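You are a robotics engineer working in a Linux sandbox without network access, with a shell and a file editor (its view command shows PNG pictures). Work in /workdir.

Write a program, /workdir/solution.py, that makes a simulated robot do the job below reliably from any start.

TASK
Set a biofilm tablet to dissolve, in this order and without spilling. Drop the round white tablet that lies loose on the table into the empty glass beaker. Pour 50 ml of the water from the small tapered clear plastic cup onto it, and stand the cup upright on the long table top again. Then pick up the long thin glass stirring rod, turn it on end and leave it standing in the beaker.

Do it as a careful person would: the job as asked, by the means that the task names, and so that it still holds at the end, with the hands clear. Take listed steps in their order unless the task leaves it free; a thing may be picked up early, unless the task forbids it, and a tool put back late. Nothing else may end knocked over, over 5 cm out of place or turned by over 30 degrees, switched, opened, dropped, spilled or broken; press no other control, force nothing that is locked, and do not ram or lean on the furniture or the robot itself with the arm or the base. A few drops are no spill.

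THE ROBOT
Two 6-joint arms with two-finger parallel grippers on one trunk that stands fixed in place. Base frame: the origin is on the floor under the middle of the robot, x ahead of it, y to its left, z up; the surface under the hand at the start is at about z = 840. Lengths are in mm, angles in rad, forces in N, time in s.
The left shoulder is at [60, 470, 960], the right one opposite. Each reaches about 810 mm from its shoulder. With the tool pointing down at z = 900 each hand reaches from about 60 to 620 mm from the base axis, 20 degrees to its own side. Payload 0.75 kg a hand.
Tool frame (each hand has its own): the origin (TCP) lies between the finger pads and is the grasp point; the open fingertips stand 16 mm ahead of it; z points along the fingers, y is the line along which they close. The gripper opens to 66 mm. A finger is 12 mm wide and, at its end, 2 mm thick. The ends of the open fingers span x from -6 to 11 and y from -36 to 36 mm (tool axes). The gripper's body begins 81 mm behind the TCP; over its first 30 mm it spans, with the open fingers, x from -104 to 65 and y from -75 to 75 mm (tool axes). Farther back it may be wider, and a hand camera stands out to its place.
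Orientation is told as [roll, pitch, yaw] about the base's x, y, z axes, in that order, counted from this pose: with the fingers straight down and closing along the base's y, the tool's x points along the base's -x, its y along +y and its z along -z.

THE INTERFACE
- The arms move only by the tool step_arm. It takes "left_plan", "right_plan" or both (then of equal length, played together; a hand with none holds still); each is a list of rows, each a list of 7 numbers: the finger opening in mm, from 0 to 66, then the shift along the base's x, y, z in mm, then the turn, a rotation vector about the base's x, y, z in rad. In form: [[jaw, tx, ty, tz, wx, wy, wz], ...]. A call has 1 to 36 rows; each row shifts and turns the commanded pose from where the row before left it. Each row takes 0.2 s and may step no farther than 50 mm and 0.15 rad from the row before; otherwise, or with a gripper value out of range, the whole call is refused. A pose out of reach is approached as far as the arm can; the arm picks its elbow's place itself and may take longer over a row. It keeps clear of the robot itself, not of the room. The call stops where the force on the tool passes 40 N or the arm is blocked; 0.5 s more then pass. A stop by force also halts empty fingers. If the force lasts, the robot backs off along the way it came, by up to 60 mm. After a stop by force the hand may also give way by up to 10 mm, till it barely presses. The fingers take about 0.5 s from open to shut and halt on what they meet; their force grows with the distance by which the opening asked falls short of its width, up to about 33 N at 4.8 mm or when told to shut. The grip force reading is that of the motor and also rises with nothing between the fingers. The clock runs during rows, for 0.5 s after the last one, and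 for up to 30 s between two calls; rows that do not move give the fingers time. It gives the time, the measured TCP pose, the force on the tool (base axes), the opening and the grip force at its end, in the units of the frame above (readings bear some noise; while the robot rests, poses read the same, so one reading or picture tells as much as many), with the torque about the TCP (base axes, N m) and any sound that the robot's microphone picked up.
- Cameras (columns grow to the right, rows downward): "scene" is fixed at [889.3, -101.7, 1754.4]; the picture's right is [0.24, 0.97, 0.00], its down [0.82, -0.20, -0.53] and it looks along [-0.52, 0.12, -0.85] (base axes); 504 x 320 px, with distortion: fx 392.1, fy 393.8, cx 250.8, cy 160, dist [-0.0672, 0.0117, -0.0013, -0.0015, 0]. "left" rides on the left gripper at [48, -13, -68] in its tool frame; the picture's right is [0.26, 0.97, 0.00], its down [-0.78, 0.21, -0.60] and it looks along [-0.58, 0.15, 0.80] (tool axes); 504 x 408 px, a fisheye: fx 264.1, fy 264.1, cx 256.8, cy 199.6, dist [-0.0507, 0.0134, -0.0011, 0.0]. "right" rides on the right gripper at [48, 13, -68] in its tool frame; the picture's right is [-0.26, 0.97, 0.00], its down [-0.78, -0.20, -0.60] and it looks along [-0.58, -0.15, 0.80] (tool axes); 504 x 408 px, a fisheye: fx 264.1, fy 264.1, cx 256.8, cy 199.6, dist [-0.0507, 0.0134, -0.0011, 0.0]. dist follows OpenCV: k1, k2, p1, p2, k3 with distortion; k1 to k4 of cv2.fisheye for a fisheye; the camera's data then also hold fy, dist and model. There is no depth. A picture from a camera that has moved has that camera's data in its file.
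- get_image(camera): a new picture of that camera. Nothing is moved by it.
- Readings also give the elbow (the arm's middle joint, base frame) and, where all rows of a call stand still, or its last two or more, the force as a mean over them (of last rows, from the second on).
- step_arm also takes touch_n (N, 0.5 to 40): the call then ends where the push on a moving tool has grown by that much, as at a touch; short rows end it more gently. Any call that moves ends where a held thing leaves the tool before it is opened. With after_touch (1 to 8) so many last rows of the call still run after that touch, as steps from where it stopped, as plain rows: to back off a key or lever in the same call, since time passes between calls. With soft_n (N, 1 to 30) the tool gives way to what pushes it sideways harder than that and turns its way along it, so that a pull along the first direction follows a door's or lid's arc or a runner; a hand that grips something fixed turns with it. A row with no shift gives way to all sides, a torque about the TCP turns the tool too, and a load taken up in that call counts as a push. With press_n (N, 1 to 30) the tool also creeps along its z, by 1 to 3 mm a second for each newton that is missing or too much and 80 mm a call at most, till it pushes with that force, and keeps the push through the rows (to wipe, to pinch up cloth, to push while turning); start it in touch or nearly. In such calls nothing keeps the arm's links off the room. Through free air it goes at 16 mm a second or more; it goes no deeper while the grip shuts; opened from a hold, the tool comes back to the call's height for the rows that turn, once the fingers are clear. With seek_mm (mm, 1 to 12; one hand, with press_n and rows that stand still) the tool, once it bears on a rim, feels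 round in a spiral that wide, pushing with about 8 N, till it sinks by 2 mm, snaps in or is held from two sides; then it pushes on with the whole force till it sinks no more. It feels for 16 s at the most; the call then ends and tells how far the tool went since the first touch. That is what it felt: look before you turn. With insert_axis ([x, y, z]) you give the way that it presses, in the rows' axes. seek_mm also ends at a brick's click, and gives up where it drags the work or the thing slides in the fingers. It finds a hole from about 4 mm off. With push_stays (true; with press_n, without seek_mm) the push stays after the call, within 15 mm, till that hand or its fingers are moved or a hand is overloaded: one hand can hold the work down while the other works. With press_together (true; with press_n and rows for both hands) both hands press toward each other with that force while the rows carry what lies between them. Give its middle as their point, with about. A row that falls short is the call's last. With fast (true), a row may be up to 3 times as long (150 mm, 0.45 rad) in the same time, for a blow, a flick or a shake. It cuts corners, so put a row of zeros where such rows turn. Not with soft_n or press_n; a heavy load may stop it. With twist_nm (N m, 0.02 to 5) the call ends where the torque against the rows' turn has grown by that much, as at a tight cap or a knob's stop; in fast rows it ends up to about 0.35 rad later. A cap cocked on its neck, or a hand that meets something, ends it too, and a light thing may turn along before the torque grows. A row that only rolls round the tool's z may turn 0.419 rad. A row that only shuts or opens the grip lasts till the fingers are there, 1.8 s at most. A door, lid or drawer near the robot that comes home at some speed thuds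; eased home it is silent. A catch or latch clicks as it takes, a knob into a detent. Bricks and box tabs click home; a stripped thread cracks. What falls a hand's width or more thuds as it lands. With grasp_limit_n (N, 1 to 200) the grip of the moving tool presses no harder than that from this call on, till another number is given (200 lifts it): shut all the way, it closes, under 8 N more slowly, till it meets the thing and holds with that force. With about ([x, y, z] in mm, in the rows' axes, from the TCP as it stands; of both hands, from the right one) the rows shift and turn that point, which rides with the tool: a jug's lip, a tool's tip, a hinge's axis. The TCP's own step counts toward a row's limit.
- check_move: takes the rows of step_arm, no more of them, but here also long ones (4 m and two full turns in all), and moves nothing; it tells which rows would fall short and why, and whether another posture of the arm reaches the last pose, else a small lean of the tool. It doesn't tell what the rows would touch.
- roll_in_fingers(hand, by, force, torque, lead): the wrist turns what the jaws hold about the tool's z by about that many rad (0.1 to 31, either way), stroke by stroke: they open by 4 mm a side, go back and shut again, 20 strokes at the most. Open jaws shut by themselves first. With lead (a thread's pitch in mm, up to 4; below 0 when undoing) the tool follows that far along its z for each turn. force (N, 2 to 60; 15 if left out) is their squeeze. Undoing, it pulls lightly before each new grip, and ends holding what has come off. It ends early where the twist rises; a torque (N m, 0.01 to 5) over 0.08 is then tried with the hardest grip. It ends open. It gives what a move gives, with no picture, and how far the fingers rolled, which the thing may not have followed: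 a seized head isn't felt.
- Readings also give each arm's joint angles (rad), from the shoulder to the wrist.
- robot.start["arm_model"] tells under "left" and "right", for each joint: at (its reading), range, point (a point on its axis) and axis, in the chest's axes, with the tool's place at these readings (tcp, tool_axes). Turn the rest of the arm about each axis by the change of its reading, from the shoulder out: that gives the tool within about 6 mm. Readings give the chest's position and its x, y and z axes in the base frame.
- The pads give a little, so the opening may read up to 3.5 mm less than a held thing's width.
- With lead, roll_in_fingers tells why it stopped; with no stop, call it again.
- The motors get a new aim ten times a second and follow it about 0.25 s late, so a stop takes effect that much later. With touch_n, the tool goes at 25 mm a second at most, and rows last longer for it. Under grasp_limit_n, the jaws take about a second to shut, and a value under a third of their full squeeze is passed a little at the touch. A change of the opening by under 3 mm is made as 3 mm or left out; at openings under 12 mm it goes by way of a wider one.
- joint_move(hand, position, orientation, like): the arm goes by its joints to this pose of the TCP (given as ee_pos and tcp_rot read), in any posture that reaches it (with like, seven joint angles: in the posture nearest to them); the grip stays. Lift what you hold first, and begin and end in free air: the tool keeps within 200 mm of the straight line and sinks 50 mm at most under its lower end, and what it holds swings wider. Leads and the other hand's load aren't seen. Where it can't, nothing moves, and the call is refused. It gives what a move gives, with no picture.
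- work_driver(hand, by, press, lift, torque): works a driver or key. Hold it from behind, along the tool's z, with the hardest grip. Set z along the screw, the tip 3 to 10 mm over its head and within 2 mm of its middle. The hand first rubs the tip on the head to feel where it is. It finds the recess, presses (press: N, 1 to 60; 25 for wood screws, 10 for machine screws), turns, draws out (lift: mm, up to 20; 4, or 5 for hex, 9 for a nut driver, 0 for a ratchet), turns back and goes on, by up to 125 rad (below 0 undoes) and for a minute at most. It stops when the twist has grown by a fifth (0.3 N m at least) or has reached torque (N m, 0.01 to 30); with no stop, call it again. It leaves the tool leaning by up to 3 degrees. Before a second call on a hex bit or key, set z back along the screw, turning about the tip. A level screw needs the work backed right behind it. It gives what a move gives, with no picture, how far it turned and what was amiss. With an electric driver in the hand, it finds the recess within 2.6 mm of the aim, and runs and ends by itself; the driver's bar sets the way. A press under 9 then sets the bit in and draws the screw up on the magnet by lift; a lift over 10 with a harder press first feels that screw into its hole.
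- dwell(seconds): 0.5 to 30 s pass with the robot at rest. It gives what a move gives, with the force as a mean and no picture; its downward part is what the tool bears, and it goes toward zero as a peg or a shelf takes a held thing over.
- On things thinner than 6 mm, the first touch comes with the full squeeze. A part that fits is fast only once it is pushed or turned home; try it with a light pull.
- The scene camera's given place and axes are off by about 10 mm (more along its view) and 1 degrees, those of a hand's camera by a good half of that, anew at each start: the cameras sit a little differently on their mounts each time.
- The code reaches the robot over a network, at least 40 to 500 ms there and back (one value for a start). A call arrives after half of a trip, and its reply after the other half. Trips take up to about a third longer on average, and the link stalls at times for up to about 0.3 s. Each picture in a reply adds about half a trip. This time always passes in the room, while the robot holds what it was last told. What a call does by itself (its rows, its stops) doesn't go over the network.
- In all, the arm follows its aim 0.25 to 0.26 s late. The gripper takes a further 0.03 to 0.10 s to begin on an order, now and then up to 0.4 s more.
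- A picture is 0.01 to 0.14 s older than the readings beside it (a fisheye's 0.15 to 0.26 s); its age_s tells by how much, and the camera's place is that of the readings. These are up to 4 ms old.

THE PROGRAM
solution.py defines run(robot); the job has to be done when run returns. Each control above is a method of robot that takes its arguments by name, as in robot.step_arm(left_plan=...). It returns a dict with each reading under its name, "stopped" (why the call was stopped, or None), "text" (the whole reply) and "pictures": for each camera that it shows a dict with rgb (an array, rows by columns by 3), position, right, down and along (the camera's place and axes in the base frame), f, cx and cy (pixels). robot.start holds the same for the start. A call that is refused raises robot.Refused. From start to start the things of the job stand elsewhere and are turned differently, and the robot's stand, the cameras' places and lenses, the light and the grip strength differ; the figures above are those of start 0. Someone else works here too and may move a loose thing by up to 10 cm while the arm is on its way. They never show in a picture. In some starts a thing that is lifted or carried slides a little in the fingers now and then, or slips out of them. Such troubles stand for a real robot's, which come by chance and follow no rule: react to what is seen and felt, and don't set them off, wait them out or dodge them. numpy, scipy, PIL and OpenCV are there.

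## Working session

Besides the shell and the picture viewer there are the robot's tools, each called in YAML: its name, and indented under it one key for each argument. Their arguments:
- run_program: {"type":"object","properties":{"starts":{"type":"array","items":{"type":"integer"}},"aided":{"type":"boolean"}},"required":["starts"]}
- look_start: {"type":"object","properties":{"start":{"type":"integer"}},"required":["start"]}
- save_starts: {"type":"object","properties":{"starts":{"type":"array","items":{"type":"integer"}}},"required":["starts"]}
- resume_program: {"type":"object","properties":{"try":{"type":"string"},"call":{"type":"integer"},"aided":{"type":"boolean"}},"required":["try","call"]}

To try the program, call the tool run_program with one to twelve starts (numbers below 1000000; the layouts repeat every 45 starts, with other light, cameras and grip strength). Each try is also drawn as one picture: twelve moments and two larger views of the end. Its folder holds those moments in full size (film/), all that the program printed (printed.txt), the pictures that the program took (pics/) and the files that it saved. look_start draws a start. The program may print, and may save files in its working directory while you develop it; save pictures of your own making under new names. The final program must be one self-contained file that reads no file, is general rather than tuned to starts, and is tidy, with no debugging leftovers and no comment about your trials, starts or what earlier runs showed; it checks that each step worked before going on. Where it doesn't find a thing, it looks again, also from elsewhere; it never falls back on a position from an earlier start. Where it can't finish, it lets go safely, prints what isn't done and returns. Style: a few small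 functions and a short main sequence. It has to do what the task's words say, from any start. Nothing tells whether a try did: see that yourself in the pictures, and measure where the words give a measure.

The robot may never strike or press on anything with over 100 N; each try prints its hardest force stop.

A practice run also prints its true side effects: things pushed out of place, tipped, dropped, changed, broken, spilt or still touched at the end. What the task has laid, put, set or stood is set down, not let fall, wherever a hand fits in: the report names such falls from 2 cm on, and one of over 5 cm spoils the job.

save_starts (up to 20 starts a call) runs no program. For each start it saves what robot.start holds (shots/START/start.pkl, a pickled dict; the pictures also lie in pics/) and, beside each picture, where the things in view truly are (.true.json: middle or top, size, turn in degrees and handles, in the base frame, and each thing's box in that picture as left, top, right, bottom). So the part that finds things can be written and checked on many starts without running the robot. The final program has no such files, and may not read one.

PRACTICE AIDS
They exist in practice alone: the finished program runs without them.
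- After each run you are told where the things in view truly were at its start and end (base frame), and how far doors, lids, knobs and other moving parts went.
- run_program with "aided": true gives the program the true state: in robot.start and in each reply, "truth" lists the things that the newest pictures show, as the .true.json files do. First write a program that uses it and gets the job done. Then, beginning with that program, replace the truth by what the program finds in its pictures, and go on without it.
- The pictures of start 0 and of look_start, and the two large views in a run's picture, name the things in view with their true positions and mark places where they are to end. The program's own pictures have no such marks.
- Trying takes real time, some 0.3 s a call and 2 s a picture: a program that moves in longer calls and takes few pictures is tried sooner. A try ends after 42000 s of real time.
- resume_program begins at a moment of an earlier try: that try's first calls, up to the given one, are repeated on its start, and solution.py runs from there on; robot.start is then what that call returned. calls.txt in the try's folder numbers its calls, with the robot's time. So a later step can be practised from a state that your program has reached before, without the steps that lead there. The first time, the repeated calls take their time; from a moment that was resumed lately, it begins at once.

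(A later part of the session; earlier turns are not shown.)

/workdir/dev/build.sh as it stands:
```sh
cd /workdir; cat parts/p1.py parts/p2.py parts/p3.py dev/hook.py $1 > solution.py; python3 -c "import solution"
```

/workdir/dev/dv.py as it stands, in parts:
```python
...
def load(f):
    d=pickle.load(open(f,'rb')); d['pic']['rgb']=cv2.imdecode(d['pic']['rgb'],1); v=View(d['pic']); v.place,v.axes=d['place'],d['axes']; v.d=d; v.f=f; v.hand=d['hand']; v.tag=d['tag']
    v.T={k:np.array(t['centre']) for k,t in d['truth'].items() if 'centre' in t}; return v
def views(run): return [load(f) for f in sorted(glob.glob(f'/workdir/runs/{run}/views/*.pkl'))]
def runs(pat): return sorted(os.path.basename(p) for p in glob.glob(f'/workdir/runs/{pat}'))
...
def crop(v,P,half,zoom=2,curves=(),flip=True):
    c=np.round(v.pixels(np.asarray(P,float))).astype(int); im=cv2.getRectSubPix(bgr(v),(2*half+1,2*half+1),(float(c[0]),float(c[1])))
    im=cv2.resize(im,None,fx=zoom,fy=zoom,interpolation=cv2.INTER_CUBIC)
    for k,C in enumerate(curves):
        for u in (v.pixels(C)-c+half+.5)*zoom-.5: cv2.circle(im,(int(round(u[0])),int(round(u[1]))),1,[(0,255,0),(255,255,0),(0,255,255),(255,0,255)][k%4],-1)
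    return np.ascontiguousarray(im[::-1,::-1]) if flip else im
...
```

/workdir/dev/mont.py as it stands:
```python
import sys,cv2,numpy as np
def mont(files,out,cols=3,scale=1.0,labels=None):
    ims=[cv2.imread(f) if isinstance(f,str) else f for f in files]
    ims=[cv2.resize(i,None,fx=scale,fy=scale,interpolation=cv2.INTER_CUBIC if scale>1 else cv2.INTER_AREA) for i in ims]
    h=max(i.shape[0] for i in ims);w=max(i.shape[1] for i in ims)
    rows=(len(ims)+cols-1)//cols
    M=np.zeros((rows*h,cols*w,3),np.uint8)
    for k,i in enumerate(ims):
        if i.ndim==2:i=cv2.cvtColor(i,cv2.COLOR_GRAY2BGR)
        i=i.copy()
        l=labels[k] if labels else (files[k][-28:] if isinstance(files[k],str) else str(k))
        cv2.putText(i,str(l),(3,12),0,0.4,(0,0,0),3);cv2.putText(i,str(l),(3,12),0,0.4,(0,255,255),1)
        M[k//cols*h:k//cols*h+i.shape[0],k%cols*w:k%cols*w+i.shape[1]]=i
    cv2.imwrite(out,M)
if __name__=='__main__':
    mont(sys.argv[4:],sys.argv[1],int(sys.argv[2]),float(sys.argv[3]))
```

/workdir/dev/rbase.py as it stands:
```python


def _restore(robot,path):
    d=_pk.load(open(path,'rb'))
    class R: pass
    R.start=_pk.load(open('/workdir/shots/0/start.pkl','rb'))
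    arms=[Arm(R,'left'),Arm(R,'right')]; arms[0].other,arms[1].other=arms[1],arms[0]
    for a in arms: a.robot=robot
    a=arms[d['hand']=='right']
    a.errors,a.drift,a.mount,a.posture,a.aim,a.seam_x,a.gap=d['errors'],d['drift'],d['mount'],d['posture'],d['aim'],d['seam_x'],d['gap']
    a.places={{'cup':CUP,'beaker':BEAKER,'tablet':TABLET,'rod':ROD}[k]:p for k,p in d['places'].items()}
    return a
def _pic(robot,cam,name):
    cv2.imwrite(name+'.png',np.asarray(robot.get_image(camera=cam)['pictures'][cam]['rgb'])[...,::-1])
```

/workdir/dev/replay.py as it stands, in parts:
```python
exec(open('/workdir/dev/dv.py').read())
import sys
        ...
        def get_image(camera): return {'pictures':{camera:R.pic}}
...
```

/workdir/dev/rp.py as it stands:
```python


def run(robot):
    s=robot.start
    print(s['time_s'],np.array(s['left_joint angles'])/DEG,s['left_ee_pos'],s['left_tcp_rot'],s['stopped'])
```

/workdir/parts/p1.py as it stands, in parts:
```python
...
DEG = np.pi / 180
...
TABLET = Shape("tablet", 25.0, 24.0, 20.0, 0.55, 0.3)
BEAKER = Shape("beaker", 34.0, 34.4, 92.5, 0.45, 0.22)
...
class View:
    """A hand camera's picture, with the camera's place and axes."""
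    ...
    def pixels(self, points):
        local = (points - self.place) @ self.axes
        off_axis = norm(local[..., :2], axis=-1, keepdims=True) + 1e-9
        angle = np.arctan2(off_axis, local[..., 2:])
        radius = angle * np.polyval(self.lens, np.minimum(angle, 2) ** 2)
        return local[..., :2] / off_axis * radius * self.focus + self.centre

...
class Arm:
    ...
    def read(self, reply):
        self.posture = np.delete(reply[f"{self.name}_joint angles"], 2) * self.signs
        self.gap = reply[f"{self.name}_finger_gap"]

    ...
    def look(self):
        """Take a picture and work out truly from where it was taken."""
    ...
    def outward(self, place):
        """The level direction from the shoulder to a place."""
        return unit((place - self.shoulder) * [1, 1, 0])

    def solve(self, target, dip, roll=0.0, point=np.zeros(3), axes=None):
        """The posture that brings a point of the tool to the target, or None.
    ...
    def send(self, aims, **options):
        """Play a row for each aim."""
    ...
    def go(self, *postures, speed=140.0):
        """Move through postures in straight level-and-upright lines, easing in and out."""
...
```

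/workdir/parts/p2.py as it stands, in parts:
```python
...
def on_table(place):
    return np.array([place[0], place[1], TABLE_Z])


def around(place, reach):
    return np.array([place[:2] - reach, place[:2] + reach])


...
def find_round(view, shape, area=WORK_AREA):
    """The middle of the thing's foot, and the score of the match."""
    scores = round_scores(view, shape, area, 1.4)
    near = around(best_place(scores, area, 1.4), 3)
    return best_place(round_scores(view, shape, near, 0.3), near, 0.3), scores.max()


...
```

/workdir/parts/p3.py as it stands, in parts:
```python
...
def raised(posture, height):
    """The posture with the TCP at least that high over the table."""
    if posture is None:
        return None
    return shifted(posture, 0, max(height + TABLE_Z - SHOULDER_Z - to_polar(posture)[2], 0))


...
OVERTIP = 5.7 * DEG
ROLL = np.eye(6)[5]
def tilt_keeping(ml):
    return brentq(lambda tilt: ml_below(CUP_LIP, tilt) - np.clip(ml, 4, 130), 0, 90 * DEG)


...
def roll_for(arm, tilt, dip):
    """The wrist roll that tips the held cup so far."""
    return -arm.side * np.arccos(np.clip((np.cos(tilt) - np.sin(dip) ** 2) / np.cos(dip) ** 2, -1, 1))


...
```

resume_program:
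  try: "034_start75"
  call: 167

```text
start 75: the program ran to its end; ended at 434 s after 7 calls; force stops 0; side effects: dosing cup is still touched; picture: runs/035_start75/film.png
truly, at the start (base frame, mm): pool tablet middle [410.0, 284.0, 850.0], turned -138.0 degrees; lab beaker middle [615.0, 10.0, 887.0], turned 91.0 degrees; dosing cup middle [605.0, 365.0, 874.0], turned -28.0 degrees; patio table top [590.0, -250.0, 840.0], turned -90.0 degrees; stirring rod middle [399.0, 43.0, 843.0], turned 80.0 degrees; sample cell middle [550.0, -248.0, 872.0], turned -90.0 degrees; sample cell middle [562.0, -286.0, 872.0], turned -90.0 degrees
truly, at the end (base frame, mm): lab beaker middle [614.0, 9.0, 887.0], turned 91.0 degrees; dosing cup middle [656.0, 29.0, 992.0], turned -68.0 degrees; patio table top [590.0, -250.0, 840.0], turned -90.0 degrees; stirring rod middle [399.0, 43.0, 843.0], turned 80.0 degrees; concrete sample middle [750.0, -30.0, 852.0], turned -92.0 degrees; vinyl sample middle [750.0, 190.0, 849.0], turned -87.0 degrees; sample cell middle [550.0, -248.0, 872.0], turned -90.0 degrees; tile sample middle [750.0, -250.0, 849.0], turned -88.0 degrees; grout brush middle [314.0, -659.0, 848.0], turned -90.0 degrees; sample cell middle [562.0, -286.0, 872.0], turned -90.0 degrees; sample cell middle [574.0, -324.0, 872.0], turned -90.0 degrees; dipping dish middle [740.0, 360.0, 855.0], turned -90.0 degrees; biofilm spray trigger middle [560.0, -823.0, 1065.0], turned to -0.0 degrees (shut 0.0, open 20.0)
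truly, parts that move: biofilm spray trigger turns from 0 (shut) to 20 (open) degrees: -0 at the start, -0 to -0 on the way, -0 at the end
0.0 430.0 45.638139107658326
431.3 [-37.3  44.3  54.   -0.4  15.6  82.8] [-37.4  41.1  53.   -0.   15.6  82.8]
434.1 [-37.3  44.2  54.   -1.6  15.6  39.5]
```

```bash
cd /workdir && rm -f v/*.png; python3 - <<'E'
import cv2,numpy as np
ims=[cv2.imread(f'runs/035_start75/{n}.png')[::-1,::-1] for n in ('a0','a1','a2','a3')]
cv2.imwrite('v/a.png',np.vstack([np.hstack(ims[:2]),np.hstack(ims[2:])]))
E
sh dev/build.sh dev/rp.py
```

```text
(no output)
```

View /workdir/v/a.png

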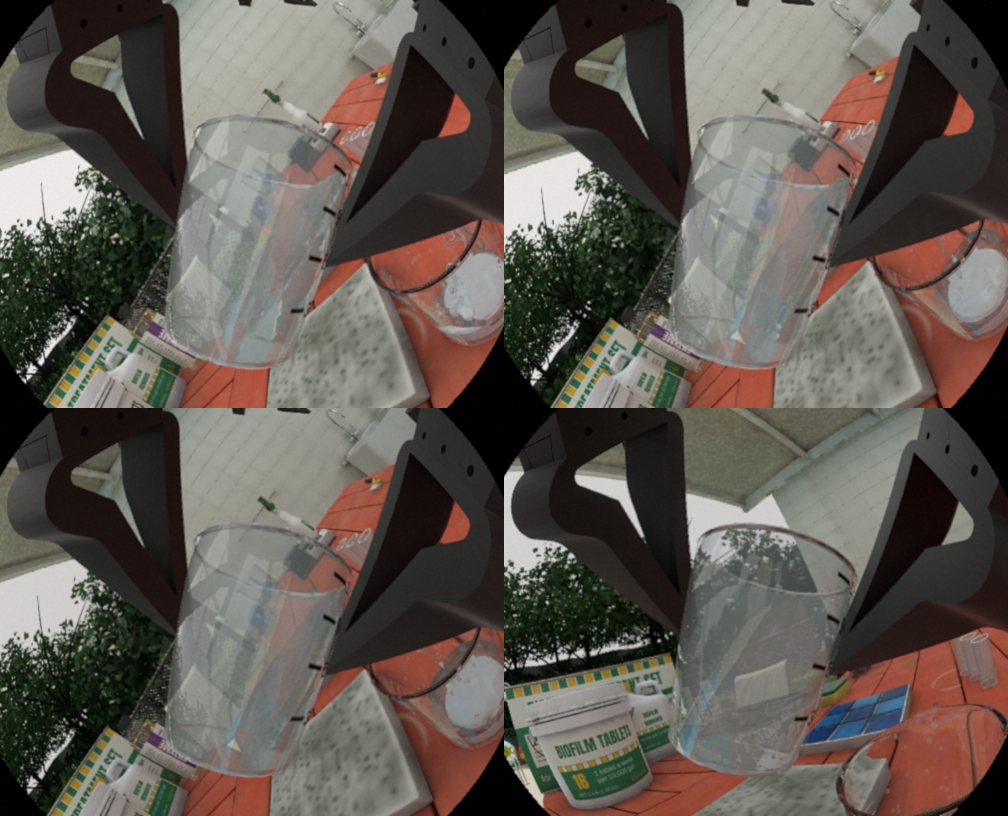

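resume_program:
  try: "034_start75"
  call: 168

```text
start 75: the program ran to its end; ended at 434 s after 0 calls; force stops 0; side effects: dosing cup is still touched; picture: runs/036_start75/film.png
truly, at the start (base frame, mm): pool tablet middle [410.0, 284.0, 850.0], turned -138.0 degrees; lab beaker middle [615.0, 10.0, 887.0], turned 91.0 degrees; dosing cup middle [605.0, 365.0, 874.0], turned -28.0 degrees; patio table top [590.0, -250.0, 840.0], turned -90.0 degrees; stirring rod middle [399.0, 43.0, 843.0], turned 80.0 degrees; sample cell middle [550.0, -248.0, 872.0], turned -90.0 degrees; sample cell middle [562.0, -286.0, 872.0], turned -90.0 degrees
truly, at the end (base frame, mm): lab beaker middle [614.0, 9.0, 887.0], turned 90.0 degrees; dosing cup middle [657.0, 29.0, 993.0], turned -68.0 degrees; patio table top [590.0, -250.0, 840.0], turned -90.0 degrees; stirring rod middle [399.0, 43.0, 843.0], turned 80.0 degrees; concrete sample middle [750.0, -30.0, 852.0], turned -92.0 degrees; vinyl sample middle [750.0, 190.0, 849.0], turned -87.0 degrees; sample cell middle [550.0, -248.0, 872.0], turned -90.0 degrees; tile sample middle [750.0, -250.0, 849.0], turned -88.0 degrees; grout brush middle [314.0, -659.0, 848.0], turned -90.0 degrees; sample cell middle [562.0, -286.0, 872.0], turned -90.0 degrees; sample cell middle [574.0, -324.0, 872.0], turned -90.0 degrees; dipping dish middle [740.0, 360.0, 855.0], turned -90.0 degrees; biofilm spray trigger middle [560.0, -823.0, 1065.0], turned to -0.0 degrees (shut 0.0, open 20.0)
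truly, parts that move: biofilm spray trigger turns from 0 (shut) to 20 (open) degrees: -0 at the start, -0 to -0 on the way, -0 at the end
433.6 [ 37.3  44.2   0.   53.9   1.5  15.4 -39.2] [641.6, 25.2, 1011.3] [0.953, -0.813, -1.752] None
```

```bash
cd /workdir && tail -5 solution.py && ls runs | tail -3
```

```text
def run(robot):
    s=robot.start
    print(s['time_s'],np.array(s['left_joint angles'])/DEG,s['left_ee_pos'],s['left_tcp_rot'],s['stopped'])
034_start80
035_start75
036_start75
```

resume_program:
  try: "034_start75"
  call: 169

```text
start 75: the program ran to its end; ended at 438 s after 0 calls; force stops 0; side effects: dosing cup is still touched; picture: runs/037_start75/film.png
truly, at the start (base frame, mm): pool tablet middle [410.0, 284.0, 850.0], turned -138.0 degrees; lab beaker middle [615.0, 10.0, 887.0], turned 91.0 degrees; dosing cup middle [605.0, 365.0, 874.0], turned -28.0 degrees; patio table top [590.0, -250.0, 840.0], turned -90.0 degrees; stirring rod middle [399.0, 43.0, 843.0], turned 80.0 degrees; sample cell middle [550.0, -248.0, 872.0], turned -90.0 degrees; sample cell middle [562.0, -286.0, 872.0], turned -90.0 degrees
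truly, at the end (base frame, mm): lab beaker middle [615.0, 7.0, 887.0], turned 89.0 degrees; dosing cup middle [653.0, 26.0, 994.0], turned -53.0 degrees; patio table top [590.0, -250.0, 840.0], turned -90.0 degrees; stirring rod middle [399.0, 43.0, 843.0], turned 80.0 degrees; concrete sample middle [750.0, -30.0, 852.0], turned -92.0 degrees; vinyl sample middle [750.0, 190.0, 849.0], turned -87.0 degrees; sample cell middle [550.0, -248.0, 872.0], turned -90.0 degrees; grout brush middle [314.0, -659.0, 848.0], turned -90.0 degrees; tile sample middle [750.0, -250.0, 849.0], turned -88.0 degrees; sample cell middle [562.0, -286.0, 872.0], turned -90.0 degrees; sample cell middle [574.0, -324.0, 872.0], turned -90.0 degrees; dipping dish middle [740.0, 360.0, 855.0], turned -90.0 degrees; biofilm spray trigger middle [560.0, -823.0, 1065.0], turned to -0.0 degrees (shut 0.0, open 20.0)
truly, parts that move: biofilm spray trigger turns from 0 (shut) to 20 (open) degrees: -0 at the start, -0 to -0 on the way, -0 at the end
437.6 [37.3 44.1  0.  53.6 -0.2 15.7  0.4] [642.3, 26.3, 1014.2] [-0.01, -1.162, -0.639] None
```

```bash
cd /workdir && cat dev/rbase.py - > dev/r75.py <<'E'
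def run(robot):
    for i in range(12):
        r=robot.get_image(camera='scene'); 
        cv2.imwrite('s%02d.png'%i,np.asarray(r['pictures']['scene']['rgb'])[...,::-1])
        print(r['time_s'],[(t['name'],t.get('centre'),t.get('turn')) for t in r.get('truth',[]) if 'beaker' in t['name'] or 'tablet' in t['name']])
        d=robot.dwell(seconds=3)
        if 'heard' in d['text']: print(d['text'].split('heard')[1][:40])
E
sh dev/build.sh dev/r75.py
```

```text
(no output)
```

resume_program:
  try: "034_start75"
  call: 169
  aided: true

```text
start 75: the program crashed; ended at 438 s after 1 calls; force stops 0; side effects: dosing cup is still touched; picture: runs/038_start75/film.png
truly, at the start (base frame, mm): pool tablet middle [410.0, 284.0, 850.0], turned -138.0 degrees; lab beaker middle [615.0, 10.0, 887.0], turned 91.0 degrees; dosing cup middle [605.0, 365.0, 874.0], turned -28.0 degrees; patio table top [590.0, -250.0, 840.0], turned -90.0 degrees; stirring rod middle [399.0, 43.0, 843.0], turned 80.0 degrees; sample cell middle [550.0, -248.0, 872.0], turned -90.0 degrees; sample cell middle [562.0, -286.0, 872.0], turned -90.0 degrees
truly, at the end (base frame, mm): lab beaker middle [616.0, 7.0, 887.0], turned 89.0 degrees; dosing cup middle [653.0, 26.0, 994.0], turned -53.0 degrees; patio table top [590.0, -250.0, 840.0], turned -90.0 degrees; stirring rod middle [399.0, 43.0, 843.0], turned 80.0 degrees; concrete sample middle [750.0, -30.0, 852.0], turned -92.0 degrees; vinyl sample middle [750.0, 190.0, 849.0], turned -87.0 degrees; sample cell middle [550.0, -248.0, 872.0], turned -90.0 degrees; grout brush middle [314.0, -659.0, 848.0], turned -90.0 degrees; tile sample middle [750.0, -250.0, 849.0], turned -88.0 degrees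; sample cell middle [562.0, -286.0, 872.0], turned -90.0 degrees; sample cell middle [574.0, -324.0, 872.0], turned -90.0 degrees; dipping dish middle [740.0, 360.0, 855.0], turned -90.0 degrees; biofilm spray trigger middle [560.0, -823.0, 1065.0], turned to -0.0 degrees (shut 0.0, open 20.0)
truly, parts that move: biofilm spray trigger turns from 0 (shut) to 20 (open) degrees: -0 at the start, -0 to -0 on the way, -0 at the end
Traceback (most recent call last):
  File "solution.py", line 1263, in run
    print(r['time_s'],[(t['name'],t.get('centre'),t.get('turn')) for t in r.get('truth',[]) if 'beaker' in t['name'] or 'tablet' in t['name']])
          ~^^^^^^^^^^
KeyError: 'time_s'
```

```bash
cd /workdir && cat dev/rbase.py - > dev/r75.py <<'E'
def run(robot):
    for i in range(10):
        r=robot.get_image(camera='scene'); 
        cv2.imwrite('s%02d.png'%i,np.asarray(r['pictures']['scene']['rgb'])[...,::-1])
        d=robot.dwell(seconds=3)
        print(d['time_s'],[[v for k,v in t.items() if k in('centre','turn','turn_deg','yaw')] for t in r.get('truth',[]) if 'beaker' in t['name'] or 'tablet' in t['name']])
        if 'heard' in d['text']: print(d['text'].split('heard')[1][:40])
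E
sh dev/build.sh dev/r75.py
```

```text
(no output)
```

resume_program:
  try: "034_start75"
  call: 169
  aided: true

```text
start 75: the program ran to its end; ended at 476 s after 20 calls; force stops 0; side effects: spilled 10 ml or g; dosing cup is still touched; something was spilt; picture: runs/039_start75/film.png
truly, at the start (base frame, mm): pool tablet middle [410.0, 284.0, 850.0], turned -138.0 degrees; lab beaker middle [615.0, 10.0, 887.0], turned 91.0 degrees; dosing cup middle [605.0, 365.0, 874.0], turned -28.0 degrees; patio table top [590.0, -250.0, 840.0], turned -90.0 degrees; stirring rod middle [399.0, 43.0, 843.0], turned 80.0 degrees; sample cell middle [550.0, -248.0, 872.0], turned -90.0 degrees; sample cell middle [562.0, -286.0, 872.0], turned -90.0 degrees
truly, at the end (base frame, mm): lab beaker middle [612.0, -9.0, 887.0], turned 68.0 degrees; dosing cup middle [653.0, 26.0, 1007.0], turned -53.0 degrees; patio table top [590.0, -250.0, 840.0], turned -90.0 degrees; stirring rod middle [399.0, 43.0, 843.0], turned 80.0 degrees; concrete sample middle [750.0, -30.0, 852.0], turned -92.0 degrees; vinyl sample middle [750.0, 190.0, 849.0], turned -87.0 degrees; sample cell middle [550.0, -248.0, 872.0], turned -90.0 degrees; grout brush middle [314.0, -659.0, 848.0], turned -90.0 degrees; tile sample middle [750.0, -250.0, 849.0], turned -88.0 degrees; sample cell middle [562.0, -286.0, 872.0], turned -90.0 degrees; sample cell middle [574.0, -324.0, 872.0], turned -90.0 degrees; dipping dish middle [740.0, 360.0, 855.0], turned -90.0 degrees; biofilm spray trigger middle [560.0, -823.0, 1065.0], turned to -0.0 degrees (shut 0.0, open 20.0)
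truly, parts that move: biofilm spray trigger turns from 0 (shut) to 20 (open) degrees: -0 at the start, -0 to -0 on the way, -0 at the end
441.5 [[[616.0, 7.0, 887.0], 89.0]]
445.3 [[[616.0, 7.0, 887.0], 89.0]]
449.1 [[[616.0, 4.0, 887.0], 87.0]]
452.9 [[[615.0, 1.0, 887.0], 83.0]]
456.7 [[[614.0, 1.0, 887.0], 82.0]]
460.6 [[[616.0, 0.0, 887.0], 78.0]]
464.5 [[[615.0, -3.0, 887.0], 76.0]]
468.4 [[[614.0, -5.0, 887.0], 74.0]]
472.2 [[[613.0, -8.0, 887.0], 72.0]]
476.0 [[[611.0, -8.0, 887.0], 69.0]]
```

```bash
cd /workdir && cat dev/rbase.py - > dev/r75.py <<'E'
def run(robot):
    arm=_restore(robot,'/workdir/runs/034_start75/views/057.pkl'); arm.jaw=0; arm.read(robot.start); arm.aim=arm.posture
    p=arm.places[BEAKER]; out=arm.outward(p)
    arm.go(raised(arm.posture,170),arm.solve(p-60*out-80*np.cross(Z,out)+150*Z,30*DEG,0),speed=100)
    for i in range(12):
        r=robot.get_image(camera='left'); v=View(r['pictures']['left'])
        cv2.imwrite('s%02d.png'%i,np.asarray(r['pictures']['left']['rgb'])[...,::-1])
        print([[v for k,v in t.items() if k in('centre','turn','turn_deg','yaw')] for t in r.get('truth',[]) if 'beaker' in t['name'] or 'tablet' in t['name']])
        if i%4==3: d=robot.dwell(seconds=5)
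    print([t for t in r['truth'] if 'beaker' in t['name']])
E
sh dev/build.sh dev/r75.py
```

```text
(no output)
```

resume_program:
  try: "034_start75"
  call: 169
  aided: true

```text
start 75: the program ran to its end; ended at 460 s after 16 calls; force stops 0; side effects: dosing cup is still touched; picture: runs/040_start75/film.png
truly, at the start (base frame, mm): pool tablet middle [410.0, 284.0, 850.0], turned -138.0 degrees; lab beaker middle [615.0, 10.0, 887.0], turned 91.0 degrees; dosing cup middle [605.0, 365.0, 874.0], turned -28.0 degrees; patio table top [590.0, -250.0, 840.0], turned -90.0 degrees; stirring rod middle [399.0, 43.0, 843.0], turned 80.0 degrees; sample cell middle [550.0, -248.0, 872.0], turned -90.0 degrees; sample cell middle [562.0, -286.0, 872.0], turned -90.0 degrees
truly, at the end (base frame, mm): lab beaker middle [617.0, 7.0, 887.0], turned 89.0 degrees; dosing cup middle [520.0, -18.0, 1023.0], turned -64.0 degrees; patio table top [590.0, -250.0, 840.0], turned -90.0 degrees; stirring rod middle [399.0, 43.0, 843.0], turned 80.0 degrees; sample cell middle [550.0, -248.0, 872.0], turned -90.0 degrees; concrete sample middle [750.0, -30.0, 852.0], turned -92.0 degrees; sample cell middle [562.0, -286.0, 872.0], turned -90.0 degrees; grout brush middle [314.0, -659.0, 848.0], turned -90.0 degrees; sample cell middle [574.0, -324.0, 872.0], turned -90.0 degrees; vinyl sample middle [750.0, 190.0, 849.0], turned -87.0 degrees; tile sample middle [750.0, -250.0, 849.0], turned -88.0 degrees; biofilm spray trigger middle [560.0, -823.0, 1065.0], turned to -0.0 degrees (shut 0.0, open 20.0)
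truly, parts that move: biofilm spray trigger turns from 0 (shut) to 20 (open) degrees: -0 at the start, -0 to -0 on the way, -0 at the end; power key slides from 0 (shut) to 2 (open) mm: -0 at the start, -0 to -0 on the way, -0 at the end
[[[617.0, 7.0, 887.0], 89.0]]
[[[617.0, 7.0, 887.0], 89.0]]
[[[617.0, 7.0, 887.0], 89.0]]
[[[617.0, 7.0, 887.0], 89.0]]
[[[617.0, 7.0, 887.0], 89.0]]
[[[617.0, 7.0, 887.0], 89.0]]
[[[617.0, 7.0, 887.0], 89.0]]
[[[617.0, 7.0, 887.0], 89.0]]
[[[617.0, 7.0, 887.0], 89.0]]
[[[617.0, 7.0, 887.0], 89.0]]
[[[617.0, 7.0, 887.0], 89.0]]
[[[617.0, 7.0, 887.0], 89.0]]
[{'name': 'lab beaker', 'centre': [617.0, 7.0, 887.0], 'size': [75.0, 71.0, 95.0], 'yaw': 89.0, 'tilt': 0, 'foot_top_z': [840.0, 935.0]}]
```

```bash
cd /workdir; rm -f v/*.png; python3 - <<'E'
import cv2,numpy as np,json,glob
a=[cv2.imread(f'runs/040_start75/s{n:02d}.png')[::-1,::-1] for n in (0,5,11)]
print(a[0].shape, sorted(glob.glob('runs/039_start75/pics/*'))[:6])
t=json.load(open(sorted(glob.glob('runs/039_start75/pics/*scene.true.json')+glob.glob('runs/039_start75/pics/*scene.json'))[0])); print(str(t)[:300])
b=[cv2.resize(cv2.imread(f'runs/039_start75/s{n:02d}.png')[200:305,180:285],(302,302),interpolation=cv2.INTER_CUBIC) for n in range(10)]
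row=lambda L:np.pad(np.hstack(L),((0,0),(0,2),(0,0)))
cv2.imwrite('v/a.png',np.vstack([np.hstack(a),row(b[:5]),row(b[5:])]))
E
```

```text
(408, 504, 3) ['runs/039_start75/pics/206_scene.json', 'runs/039_start75/pics/206_scene.png', 'runs/039_start75/pics/208_scene.json', 'runs/039_start75/pics/208_scene.png', 'runs/039_start75/pics/210_scene.json', 'runs/039_start75/pics/210_scene.png']
{'position': [1120.6, -90.0, 1481.7], 'right': [0.2751, 0.9614, 0.0], 'down': [0.5501, -0.1574, -0.8201], 'along': [-0.7885, 0.2256, -0.5722], 'f': 401.1, 'cx': 250.8, 'cy': 160.0, 'fy': 402.9, 'dist': [-0.0672, 0.0117, -0.0013, -0.0015, 0], 'model': 'radial', 'age_s': 0.039}
```

View /workdir/v/a.png

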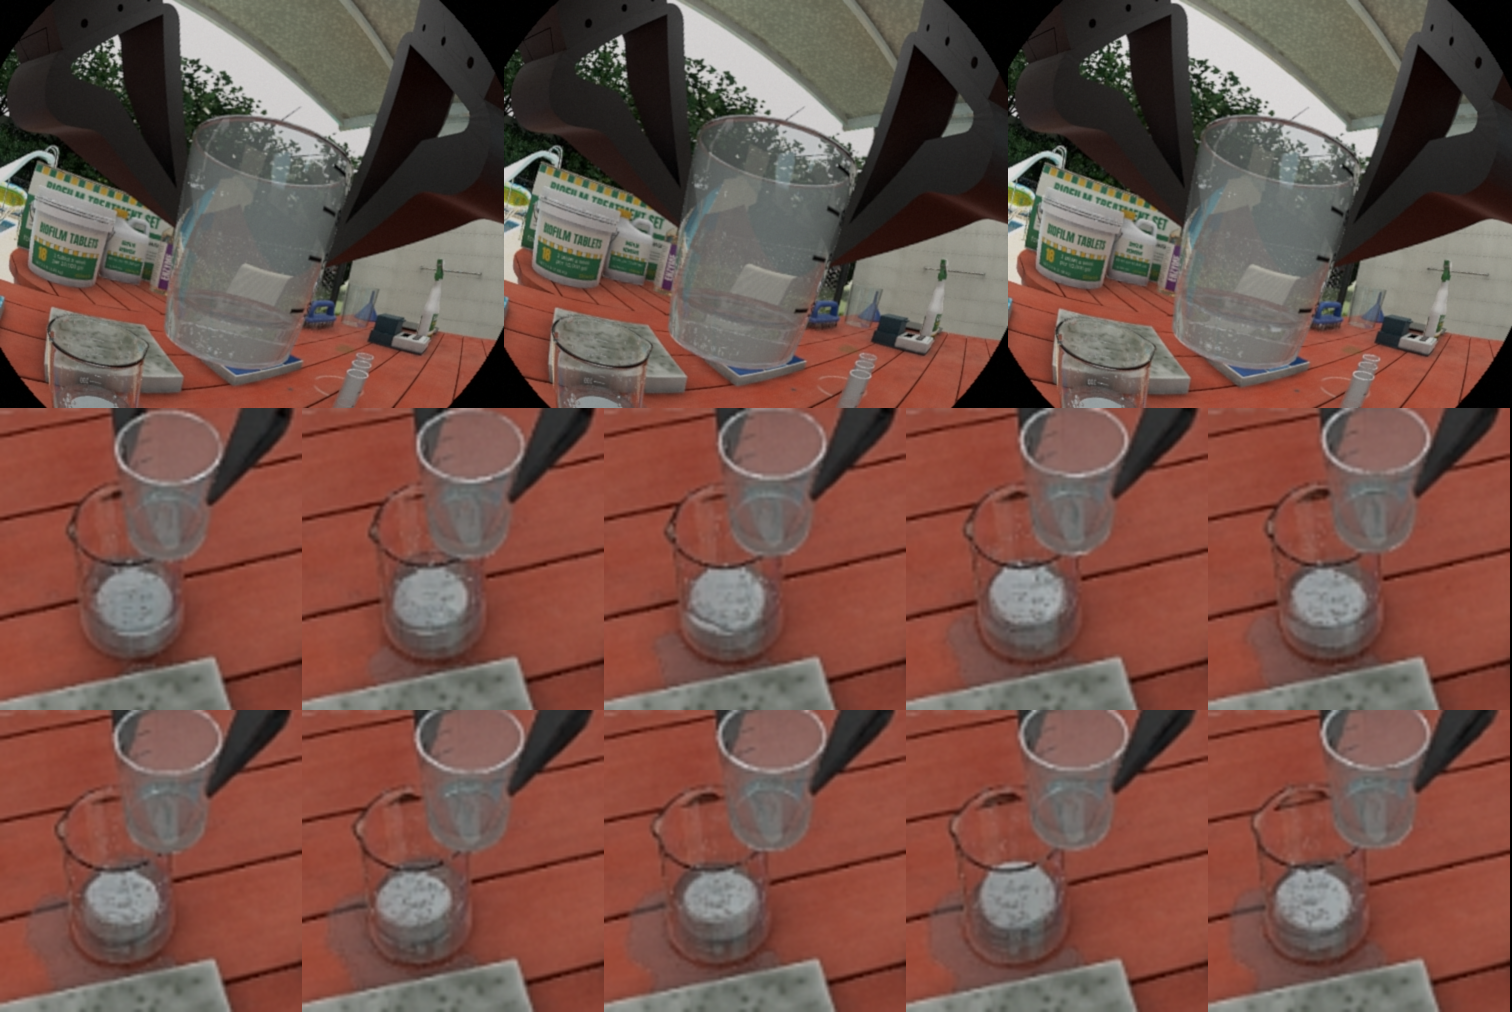

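```bash
cd /workdir && rm -f v/*.png; cat > /tmp/a.py <<'E'
exec(open('/workdir/dev/dv.py').read())
import re
ims=[]
for r in runs('02[5679]_*')+runs('03[034]_*'):
    lf=f'/workdir/runs/{r}/log.txt'
    if not os.path.exists(lf): continue
    L=open(lf).read().split('\n')
    k=[i for i,l in enumerate(L) if 'tip_cup holds' in l]
    if not k: continue
    def finds(ls): return [(float(m[1]),int(m[2]),np.array(m[3].split(),float)) for m in (re.match(r'\s*([\d.]+) find (\d+) beaker \[([^\]]*)\].*(locate|stand_rod|pour_water)',l) for l in ls) if m]
    pre,post=finds(L[:k[0]]),finds(L[k[0]:])
    if len(pre)<2 or not post: continue
    try: v0=load(f'/workdir/runs/{r}/views/{pre[-2][1]:03d}.pkl'); v1=load(f'/workdir/runs/{r}/views/{post[0][1]:03d}.pkl')
    except Exception: continue
    b=on_table(pre[-2][2]); t,s=find_round(v0,TABLET,around(b+4*Z,14)); b1=on_table(post[0][2]); t1,s1=find_round(v1,TABLET,around(b1,14))
    print(r,v0.hand,'moved',[float(norm(p[2]-pre[-2][2]).round(1)) for p in post[:3]],'tablet off',(t-b)[:2],'after',(t1-b1)[:2])
    im=crop(v1,b1+22*Z,42,3); cv2.putText(im,r[1:3]+'_'+r[9:],(2,14),0,.5,(255,255,0)); ims.append(im)
while len(ims)%7: ims.append(ims[0]*0)
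cv2.imwrite('v/a.png',np.vstack([np.hstack(ims[i:i+7]) for i in range(0,len(ims),7)]))
E
python3 /tmp/a.py
```

```text
025_start16 left moved [0.1, 5.2, 6.3] tablet off [ 3.1 -4.2] after [ 1.6 -4.5]
025_start5 left moved [1.0, 6.0, 5.2] tablet off [-4.6  0.3] after [-3.4 -1.4]
026_start24 left moved [0.6, 2.7, 3.6] tablet off [ 1.9 -4.5] after [ 2.8 -4.2]
026_start28 left moved [16.5, 26.6, 45.4] tablet off [ 4.3 -1.4] after [-2.1  2.7]
027_start0 left moved [0.4, 5.4, 4.9] tablet off [2.  4.8] after [ 6.1 -0.6]
027_start44 right moved [0.9, 1.1, 1.8] tablet off [-3.2 -0.8] after [-3.1 -1.1]
027_start8 right moved [1.3, 1.8, 1.4] tablet off [4.4 1. ] after [7.3 2.2]
029_start25 left moved [0.6] tablet off [-1.   1.9] after [-1.3  0.6]
029_start27 right moved [1.8, 0.4, 0.7] tablet off [5.3 1.7] after [4.1 0.6]
029_start6 right moved [0.9, 1.1, 0.5] tablet off [ 0.5 -4.5] after [ 2.8 -2.8]
030_start2 left moved [0.6, 1.0, 0.7] tablet off [-2.5 -3.6] after [-2.7 -5.8]
030_start27 right moved [0.6, 0.2, 1.4] tablet off [ 4.5 -3.1] after [-1.7 -6.7]
030_start9 left moved [0.7, 11.9, 12.2] tablet off [-1.1  2.8] after [-0.6  0.5]
033_start13 left moved [1.0, 7.6, 7.2] tablet off [ 5.6 -1.1] after [ 5.6 -1.7]
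033_start25 left moved [0.9, 0.9, 1.2] tablet off [-3.9 -0.8] after [-1.6 -0.2]
033_start42 left moved [0.6, 0.8, 0.1] tablet off [-2.5  0.3] after [-1.7  0. ]
033_start43 left moved [0.5, 1.9, 2.1] tablet off [ 1.1 -4.2] after [-5.3  1.4]
034_start56 right moved [0.9, 1.5, 1.1] tablet off [-3.1 -1.1] after [-3.3 -2. ]
034_start60 left moved [0.8, 4.1, 4.0] tablet off [-0.3  0.9] after [0.6 0.3]
034_start64 right moved [0.3, 0.9, 1.4] tablet off [-2.6  3.9] after [3.1 7.3]
034_start75 left moved [5.6, 4.7, 4.9] tablet off [1.1 2.5] after [-0.6 -0.3]
034_start77 left moved [0.5, 0.7, 0.8] tablet off [-3.6  2. ] after [-2.5  0.5]
034_start80 right moved [0.7, 2.3, 2.4] tablet off [3.4 1.1] after [2.5 2.8]
```

View /workdir/v/a.png

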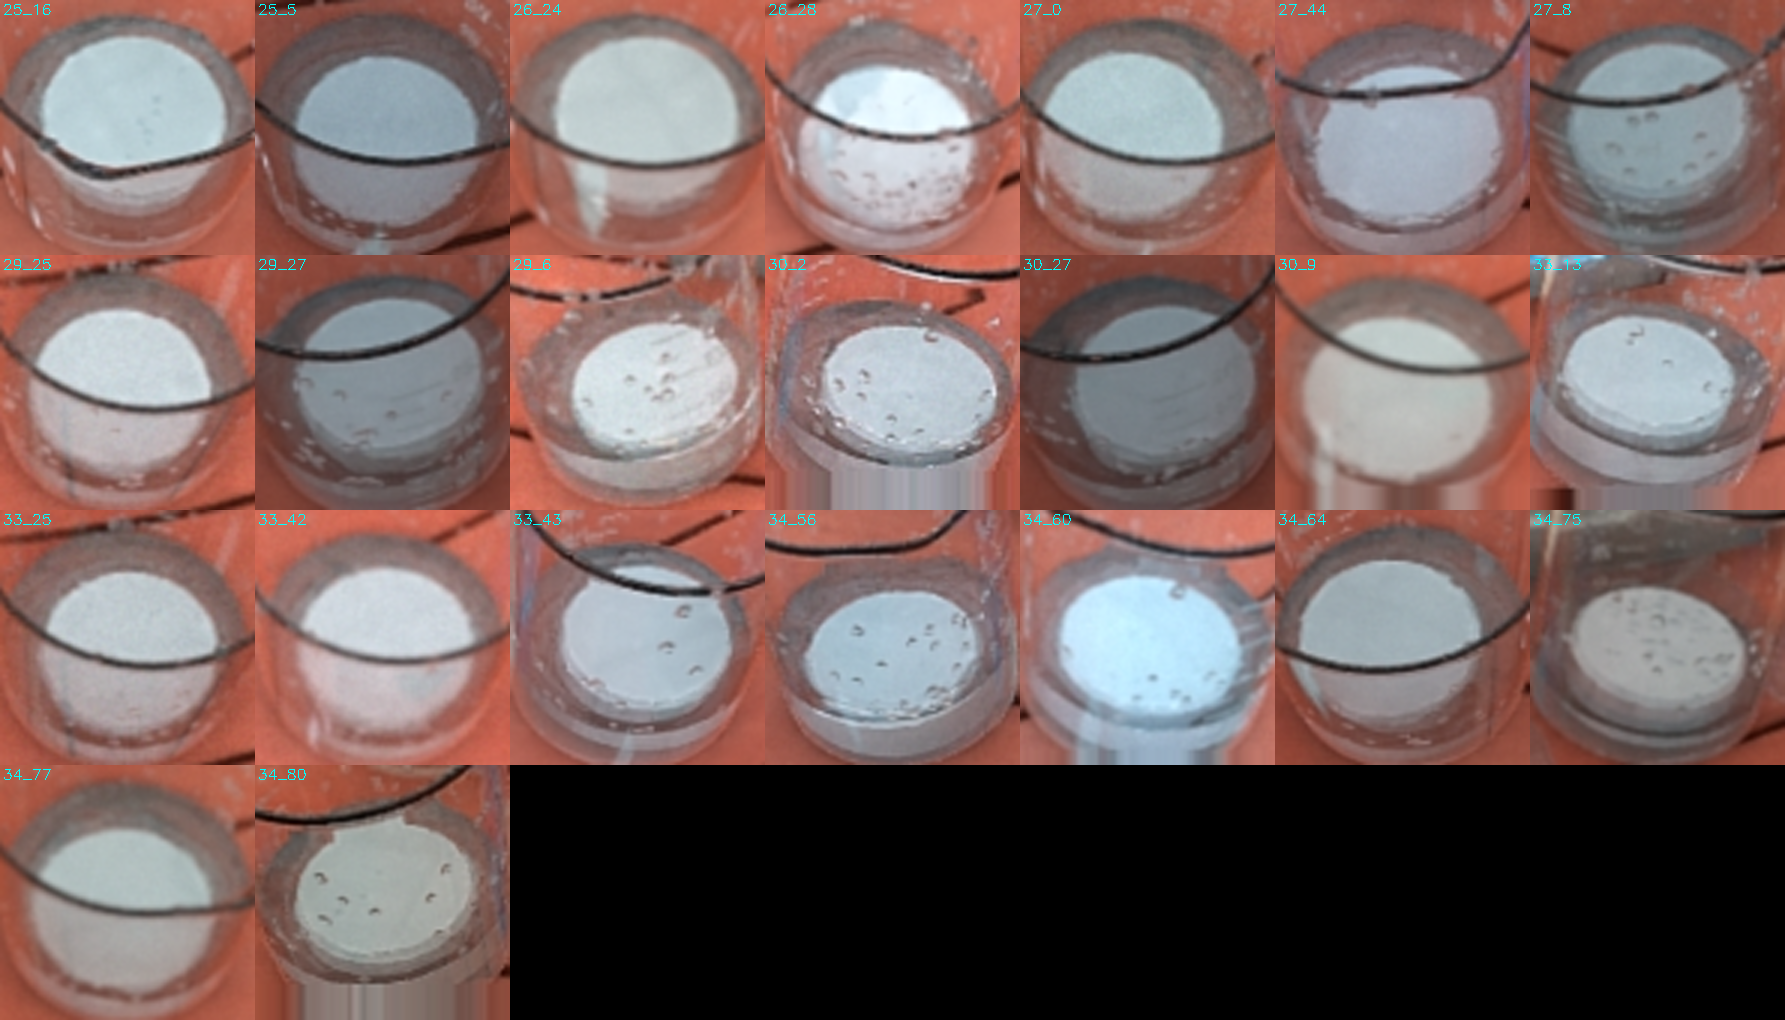

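```bash
cd /workdir && ls runs | tr '\n' ' '; echo; for r in runs/01[0-9]_* runs/02[0-4]_*; do echo "== $r $(wc -l < $r/calls.txt) $(head -c 330 $r/printed.txt | tr '\n' '|')"; done | cut -c1-260 | tail -40; ls dev
```

```text
004_start0 005_start9 006_start1 006_start2 006_start24 007_start2 008_start2 009_start14 009_start16 009_start20 009_start28 009_start3 009_start35 009_start5 009_start8 010_start35 011_start35 012_start0 012_start30 013_start0 014_start20 015_start20 016_start20 017_start20 018_start20 019_start20 020_start20 021_start20 022_start20 023_start16 024_start16 025_start16 025_start5 026_start24 026_start28 026_start9 027_start0 027_start44 027_start6 027_start8 028_start0 028_start24 028_start28 028_start44 028_start5 028_start6 029_start13 029_start2 029_start25 029_start27 029_start42 029_start43 029_start6 029_start9 030_start13 030_start2 030_start27 030_start9 031_start13 032_start13 033_start13 033_start25 033_start42 033_start43 034_start56 034_start60 034_start64 034_start75 034_start77 034_start80 035_start75 036_start75 037_start75 038_start75 039_start75 040_start75 
== runs/010_start35 28 6.0 [ 0.1  1.3 -0.1 -0.   0.2  0.4] [13.  -0.9 10.3]|11.2 [ 0.1  0.3  0.6  0.1 -0.1  0.5] [-12.   17.8 -13.1]|15.0 [-0.  -0.2  2.  -0.  -0.5  0.1] [-17.5  15.5  -9. ]|19.8 [-0.1  2.1  0.1  0.1 -0.2 -0.2] [20.2 -9.1 10.4]|23.5 [ 0.1  1.8 
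== runs/011_start35 14 6.0 [-0.2  1.5 -0.1  0.1  0.3 -0.4] [11.6  0.7  7.3] [ 0. -0. -0.]|11.3 [-0.1  0.1  1.  -0.2 -0.4 -0.2] [-10.4 -16.8 -11.5] [ 0.6  0.  -0. ]|15.6 [ 0.1  1.5 -0.5 -0.1  0.5  0. ] [-11.2 -10.8  -4.3] [-1.7 -0.  -3. ]|dwell 18.4 [45.  48.1 
== runs/012_start0 78 left tablet [403.3  47.6 840. ] 0.77|left beaker [562.1 139.4 840. ] 0.69|left cup [476.7 300.4 840. ] 1.01|right tablet [402.2  44.2 840. ] 0.77|right beaker [561.  136.1 840. ] 0.48|right cup [476.4 295.1 840. ] 0.31|tablet plan 23.5 le
== runs/012_start30 62 left tablet [405.6 283.1 840. ] 0.79|left beaker [607.2  11.2 840. ] 0.59|left cup [596.  361.4 840. ] 1.0|right tablet [405.6 278.8 840. ] 0.65|right beaker [606.6  11.7 840. ] 0.61|right cup [ 697.7 -298.8  840. ] 0.29|tablet plan 12.3
== runs/013_start0 129 left tablet [403.4  46.7 840. ] 0.78|left beaker [562.1 140.2 840. ] 0.68|left cup [476.7 300.7 840. ] 1.02|right tablet [402.   43.9 840. ] 0.77|right beaker [560.7 136.3 840. ] 0.49|right cup [475.9 296.2 840. ] 0.33|tablet plan 23.5 l
== runs/014_start20 34 left tablet [323.3  49.8 840. ] 0.78|left beaker [363.9 -49.9 840. ] 0.8|left cup [474.2 159.3 840. ] 1.04|right tablet [322.4  46.2 840. ] 0.77|right beaker [363.6 -54.4 840. ] 0.68|right cup [474.2 155.6 840. ] 0.78|tablet plan 24.1752
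== runs/015_start20 71 left tablet [322.2  49.5 840. ] 0.78|left beaker [362.5 -50.2 840. ] 0.76|left cup [473.4 158.4 840. ] 1.02|right tablet [319.9  45.6 840. ] 0.77|right beaker [361.1 -55.2 840. ] 0.79|right cup [471.4 155.6 840. ] 0.81|tablet plan 23.665
== runs/016_start20 121 35 34.75859277778001 [ 36.3  12.2 146.5]|40 40.03903519429096 [ 37.8  10.  145. ]|45 45.21540726054062 [ 36.8   7.7 142.3]|50 50.08390269558298 [ 35.4   5.8 138.4]|55 56.00065780585042 [ 36.2   2.3 138.4]|60 59.946907707710395 [ 34.7   
== runs/017_start20 96 62.25488801081067 [ 36.1   2.6 145. ]|  spot 7 left cup [474.2 161.7 840. ] 0.39 [ 1.3 -3.5  0. ]|  spot 8 left cup [475.  161.7 840. ] 0.86 [ 2.1 -3.5  0. ]|
== runs/018_start20 97 62.281357257250164 [ 36.4  -1.1 141.8]|  spot 7 left cup [475.  164.5 840. ] 0.35 [ 2.1 -0.7  0. ]|  spot 8 left cup [475.3 164.5 840. ] 0.85 [ 2.4 -0.7  0. ]|
== runs/019_start20 92   spot 1 left beaker [361.3 -55.  840. ] 0.34 [-1.5 -1.8  0. ]|took 3.0999999999999943 11|[473.1 164.8 839.8] 0.6050933 0.8080315 27.178719145762113|[474.1 164.8 839.2] 0.83054936 0.64694667 27.35831950811857|LEFT (40, 3, 5, 3, 70) 27.17
== runs/020_start20 92   spot 1 left beaker [361.8 -51.4 840. ] 0.59 [-1.   1.8  0. ]|took 4.900000000000006 17|[478.9 160.6 839.8] 0.603586 0.85093385 25.569539239277844|[478.7 161.  839.6] 0.7949129 0.77198243 26.10448938115447|LEFT (40, 4, 10, 3, 70) 25.747
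== runs/021_start20 92   spot 1 left beaker [361. -55. 840.] 0.35 [-1.8 -1.8  0. ]|took 4.400000000000006 17|[476.5 162.2 839.8] 0.6088687 0.8230588 14.665366957592365|[476.3 162.4 839.6] 0.8071982 0.7519054 15.507988970238191|LEFT (40, 4, 10, 3, 76) 15.170472
== runs/022_start20 92   spot 1 left beaker [360.7 -59.7 840. ] 0.18 [-2.1 -6.5  0. ]|took 4.300000000000011 17|[477.3 162.  839.8] 0.6418889 0.8750185 22.03992578480823|[477.7 161.8 839.4] 0.78560525 0.7497542 22.214894739369985|LEFT (15, 4, 10, 3, 70) 22.214
== runs/023_start16 505 Trouble: the left arm stopped: stopped in row 6 (left hand): the held thing left the tool; the commanded pose is now the measured one.|Trouble: the left arm stopped: stopped in row 13 (left hand): the held thing left the tool; the comma
== runs/024_start16 242 Poured 47 ml.|Trouble: the beaker cannot be seen under the rod.|Trouble: the right arm stopped: stopped in row 6 (right hand): the held thing left the tool; the commanded pose is now the measured one.|Trouble: the fingers missed the rod
build.sh
cupfit.py
dv.py
explore.py
explore2.py
feas.py
fr.py
hook.py
kin.py
layouts.pkl
lib.py
mc.py
mont.py
none.py
p2_old.py
p3_old.py
r13.py
r75.py
rbase.py
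replay.py
rodtest.py
rp.py
run1.py
run2.py
run3.py
show3.py
t1.py
t2.py
t3.py
t4.py
t5.py
```

```bash
cd /workdir && cat > dev/pour_exp.py <<'E'
def _truth(robot,cam='scene'):
    r=robot.get_image(camera=cam)
    return [[*t['centre'],t['yaw'],t['tilt']] for t in r.get('truth',[]) if 'beaker' in t['name'] or 'tablet' in t['name']]
def run(robot):
    arm=_restore(robot,VIEW); arm.jaw=0
    keep=CONTENT-50
    ready, peak = tilt_keeping(CONTENT) - 12 * DEG, tilt_keeping(keep) + OVERTIP
    R=lambda t: roll_for(arm,t,DIP)-roll_for(arm,ready,DIP)
    a0=arm.aim
    arm.send(a0 + np.outer(PROFILE(R,ready,peak), ROLL))
    arm.go(arm.posture*(1-ROLL),speed=100)
    print(_truth(robot))
    for i in range(2):
        robot.dwell(seconds=5); print(_truth(robot))
    _pic(robot,arm.name,'end')
E
cat > dev/mkexp.sh <<'E'
# usage: mkexp.sh run view dip content profile
cd /workdir; cat dev/rbase.py dev/pour_exp.py > dev/_e.py
echo "VIEW='/workdir/runs/$1/views/$2.pkl'; DIP=$3*DEG; CONTENT=$4
PROFILE=lambda R,ready,peak: $5" >> dev/_e.py
sh dev/build.sh dev/_e.py
E
sh dev/mkexp.sh 034_start75 057 26 73.1 "np.r_[R(np.linspace(ready+14*DEG,peak,10)),[R(peak)]*3,R(np.linspace(peak,ready,4)[1:])]"
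```

```text
(no output)
```

resume_program:
  try: "034_start75"
  call: 167
  aided: true

```text
start 75: the program ran to its end; ended at 450 s after 8 calls; force stops 0; side effects: dosing cup is still touched; picture: runs/041_start75/film.png
truly, at the start (base frame, mm): pool tablet middle [410.0, 284.0, 850.0], turned -138.0 degrees; lab beaker middle [615.0, 10.0, 887.0], turned 91.0 degrees; dosing cup middle [605.0, 365.0, 874.0], turned -28.0 degrees; patio table top [590.0, -250.0, 840.0], turned -90.0 degrees; stirring rod middle [399.0, 43.0, 843.0], turned 80.0 degrees; sample cell middle [550.0, -248.0, 872.0], turned -90.0 degrees; sample cell middle [562.0, -286.0, 872.0], turned -90.0 degrees
truly, at the end (base frame, mm): lab beaker middle [614.0, 9.0, 887.0], turned 91.0 degrees; dosing cup middle [653.0, 26.0, 1000.0], turned -53.0 degrees; patio table top [590.0, -250.0, 840.0], turned -90.0 degrees; stirring rod middle [399.0, 43.0, 843.0], turned 80.0 degrees; concrete sample middle [750.0, -30.0, 852.0], turned -92.0 degrees; vinyl sample middle [750.0, 190.0, 849.0], turned -87.0 degrees; sample cell middle [550.0, -248.0, 872.0], turned -90.0 degrees; grout brush middle [314.0, -659.0, 848.0], turned -90.0 degrees; tile sample middle [750.0, -250.0, 849.0], turned -88.0 degrees; sample cell middle [562.0, -286.0, 872.0], turned -90.0 degrees; sample cell middle [574.0, -324.0, 872.0], turned -90.0 degrees; dipping dish middle [740.0, 360.0, 855.0], turned -90.0 degrees; power key middle [560.0, -682.0, 878.0], slid to -0.0 (shut 0.0, open 2.0); zero key middle [560.0, -710.0, 878.0], slid to -0.0 (shut 0.0, open 2.0); read key middle [560.0, -738.0, 878.0], slid to -0.0 (shut 0.0, open 2.0); biofilm spray trigger middle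 [560.0, -823.0, 1065.0], turned to -0.0 degrees (shut 0.0, open 20.0)
truly, parts that move: biofilm spray trigger turns from 0 (shut) to 20 (open) degrees: -0 at the start, -0 to -0 on the way, -0 at the end; power key slides from 0 (shut) to 2 (open) mm: -0 at the start, -0 to -0 on the way, -0 at the end; zero key slides from 0 (shut) to 2 (open) mm: -0 at the start, -0 to -0 on the way, -0 at the end; read key slides from 0 (shut) to 2 (open) mm: -0 at the start, -0 to -0 on the way, -0 at the end
[[614.0, 9.0, 887.0, 91.0, 0]]
[[614.0, 9.0, 887.0, 91.0, 0]]
[[614.0, 9.0, 887.0, 91.0, 0]]
```

```bash
cd /workdir && python3 - <<'E'
p=open('dev/pour_exp.py').read()
p=p.replace("""    for i in range(2):
        robot.dwell(seconds=5); print(_truth(robot))
    _pic(robot,arm.name,'end')
""","""    p=arm.places[BEAKER]; out=arm.outward(p)
    arm.go(raised(arm.posture,170),arm.solve(p-50*out+arm.side*-100*np.cross(Z,out)+180*Z,60*DEG,0),speed=100)
    robot.dwell(seconds=4); print(_truth(robot,arm.name))
    arm.look(); v=arm.views[-1]; c=v.pixels(p+20*Z)
    cv2.imwrite('end.png',cv2.resize(cv2.getRectSubPix(v.rgb.astype(np.uint8),(200,200),tuple(c))[::-1,::-1,::-1],None,fx=2,fy=2,interpolation=cv2.INTER_CUBIC))
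""")
open('dev/pour_exp.py','w').write(p)
E
sh dev/mkexp.sh 034_start75 057 26 73.1 "np.r_[R(np.linspace(ready+14*DEG,peak,19)),[R(peak)]*3,R(np.linspace(peak,ready,4)[1:])]"
```

```text
(no output)
```

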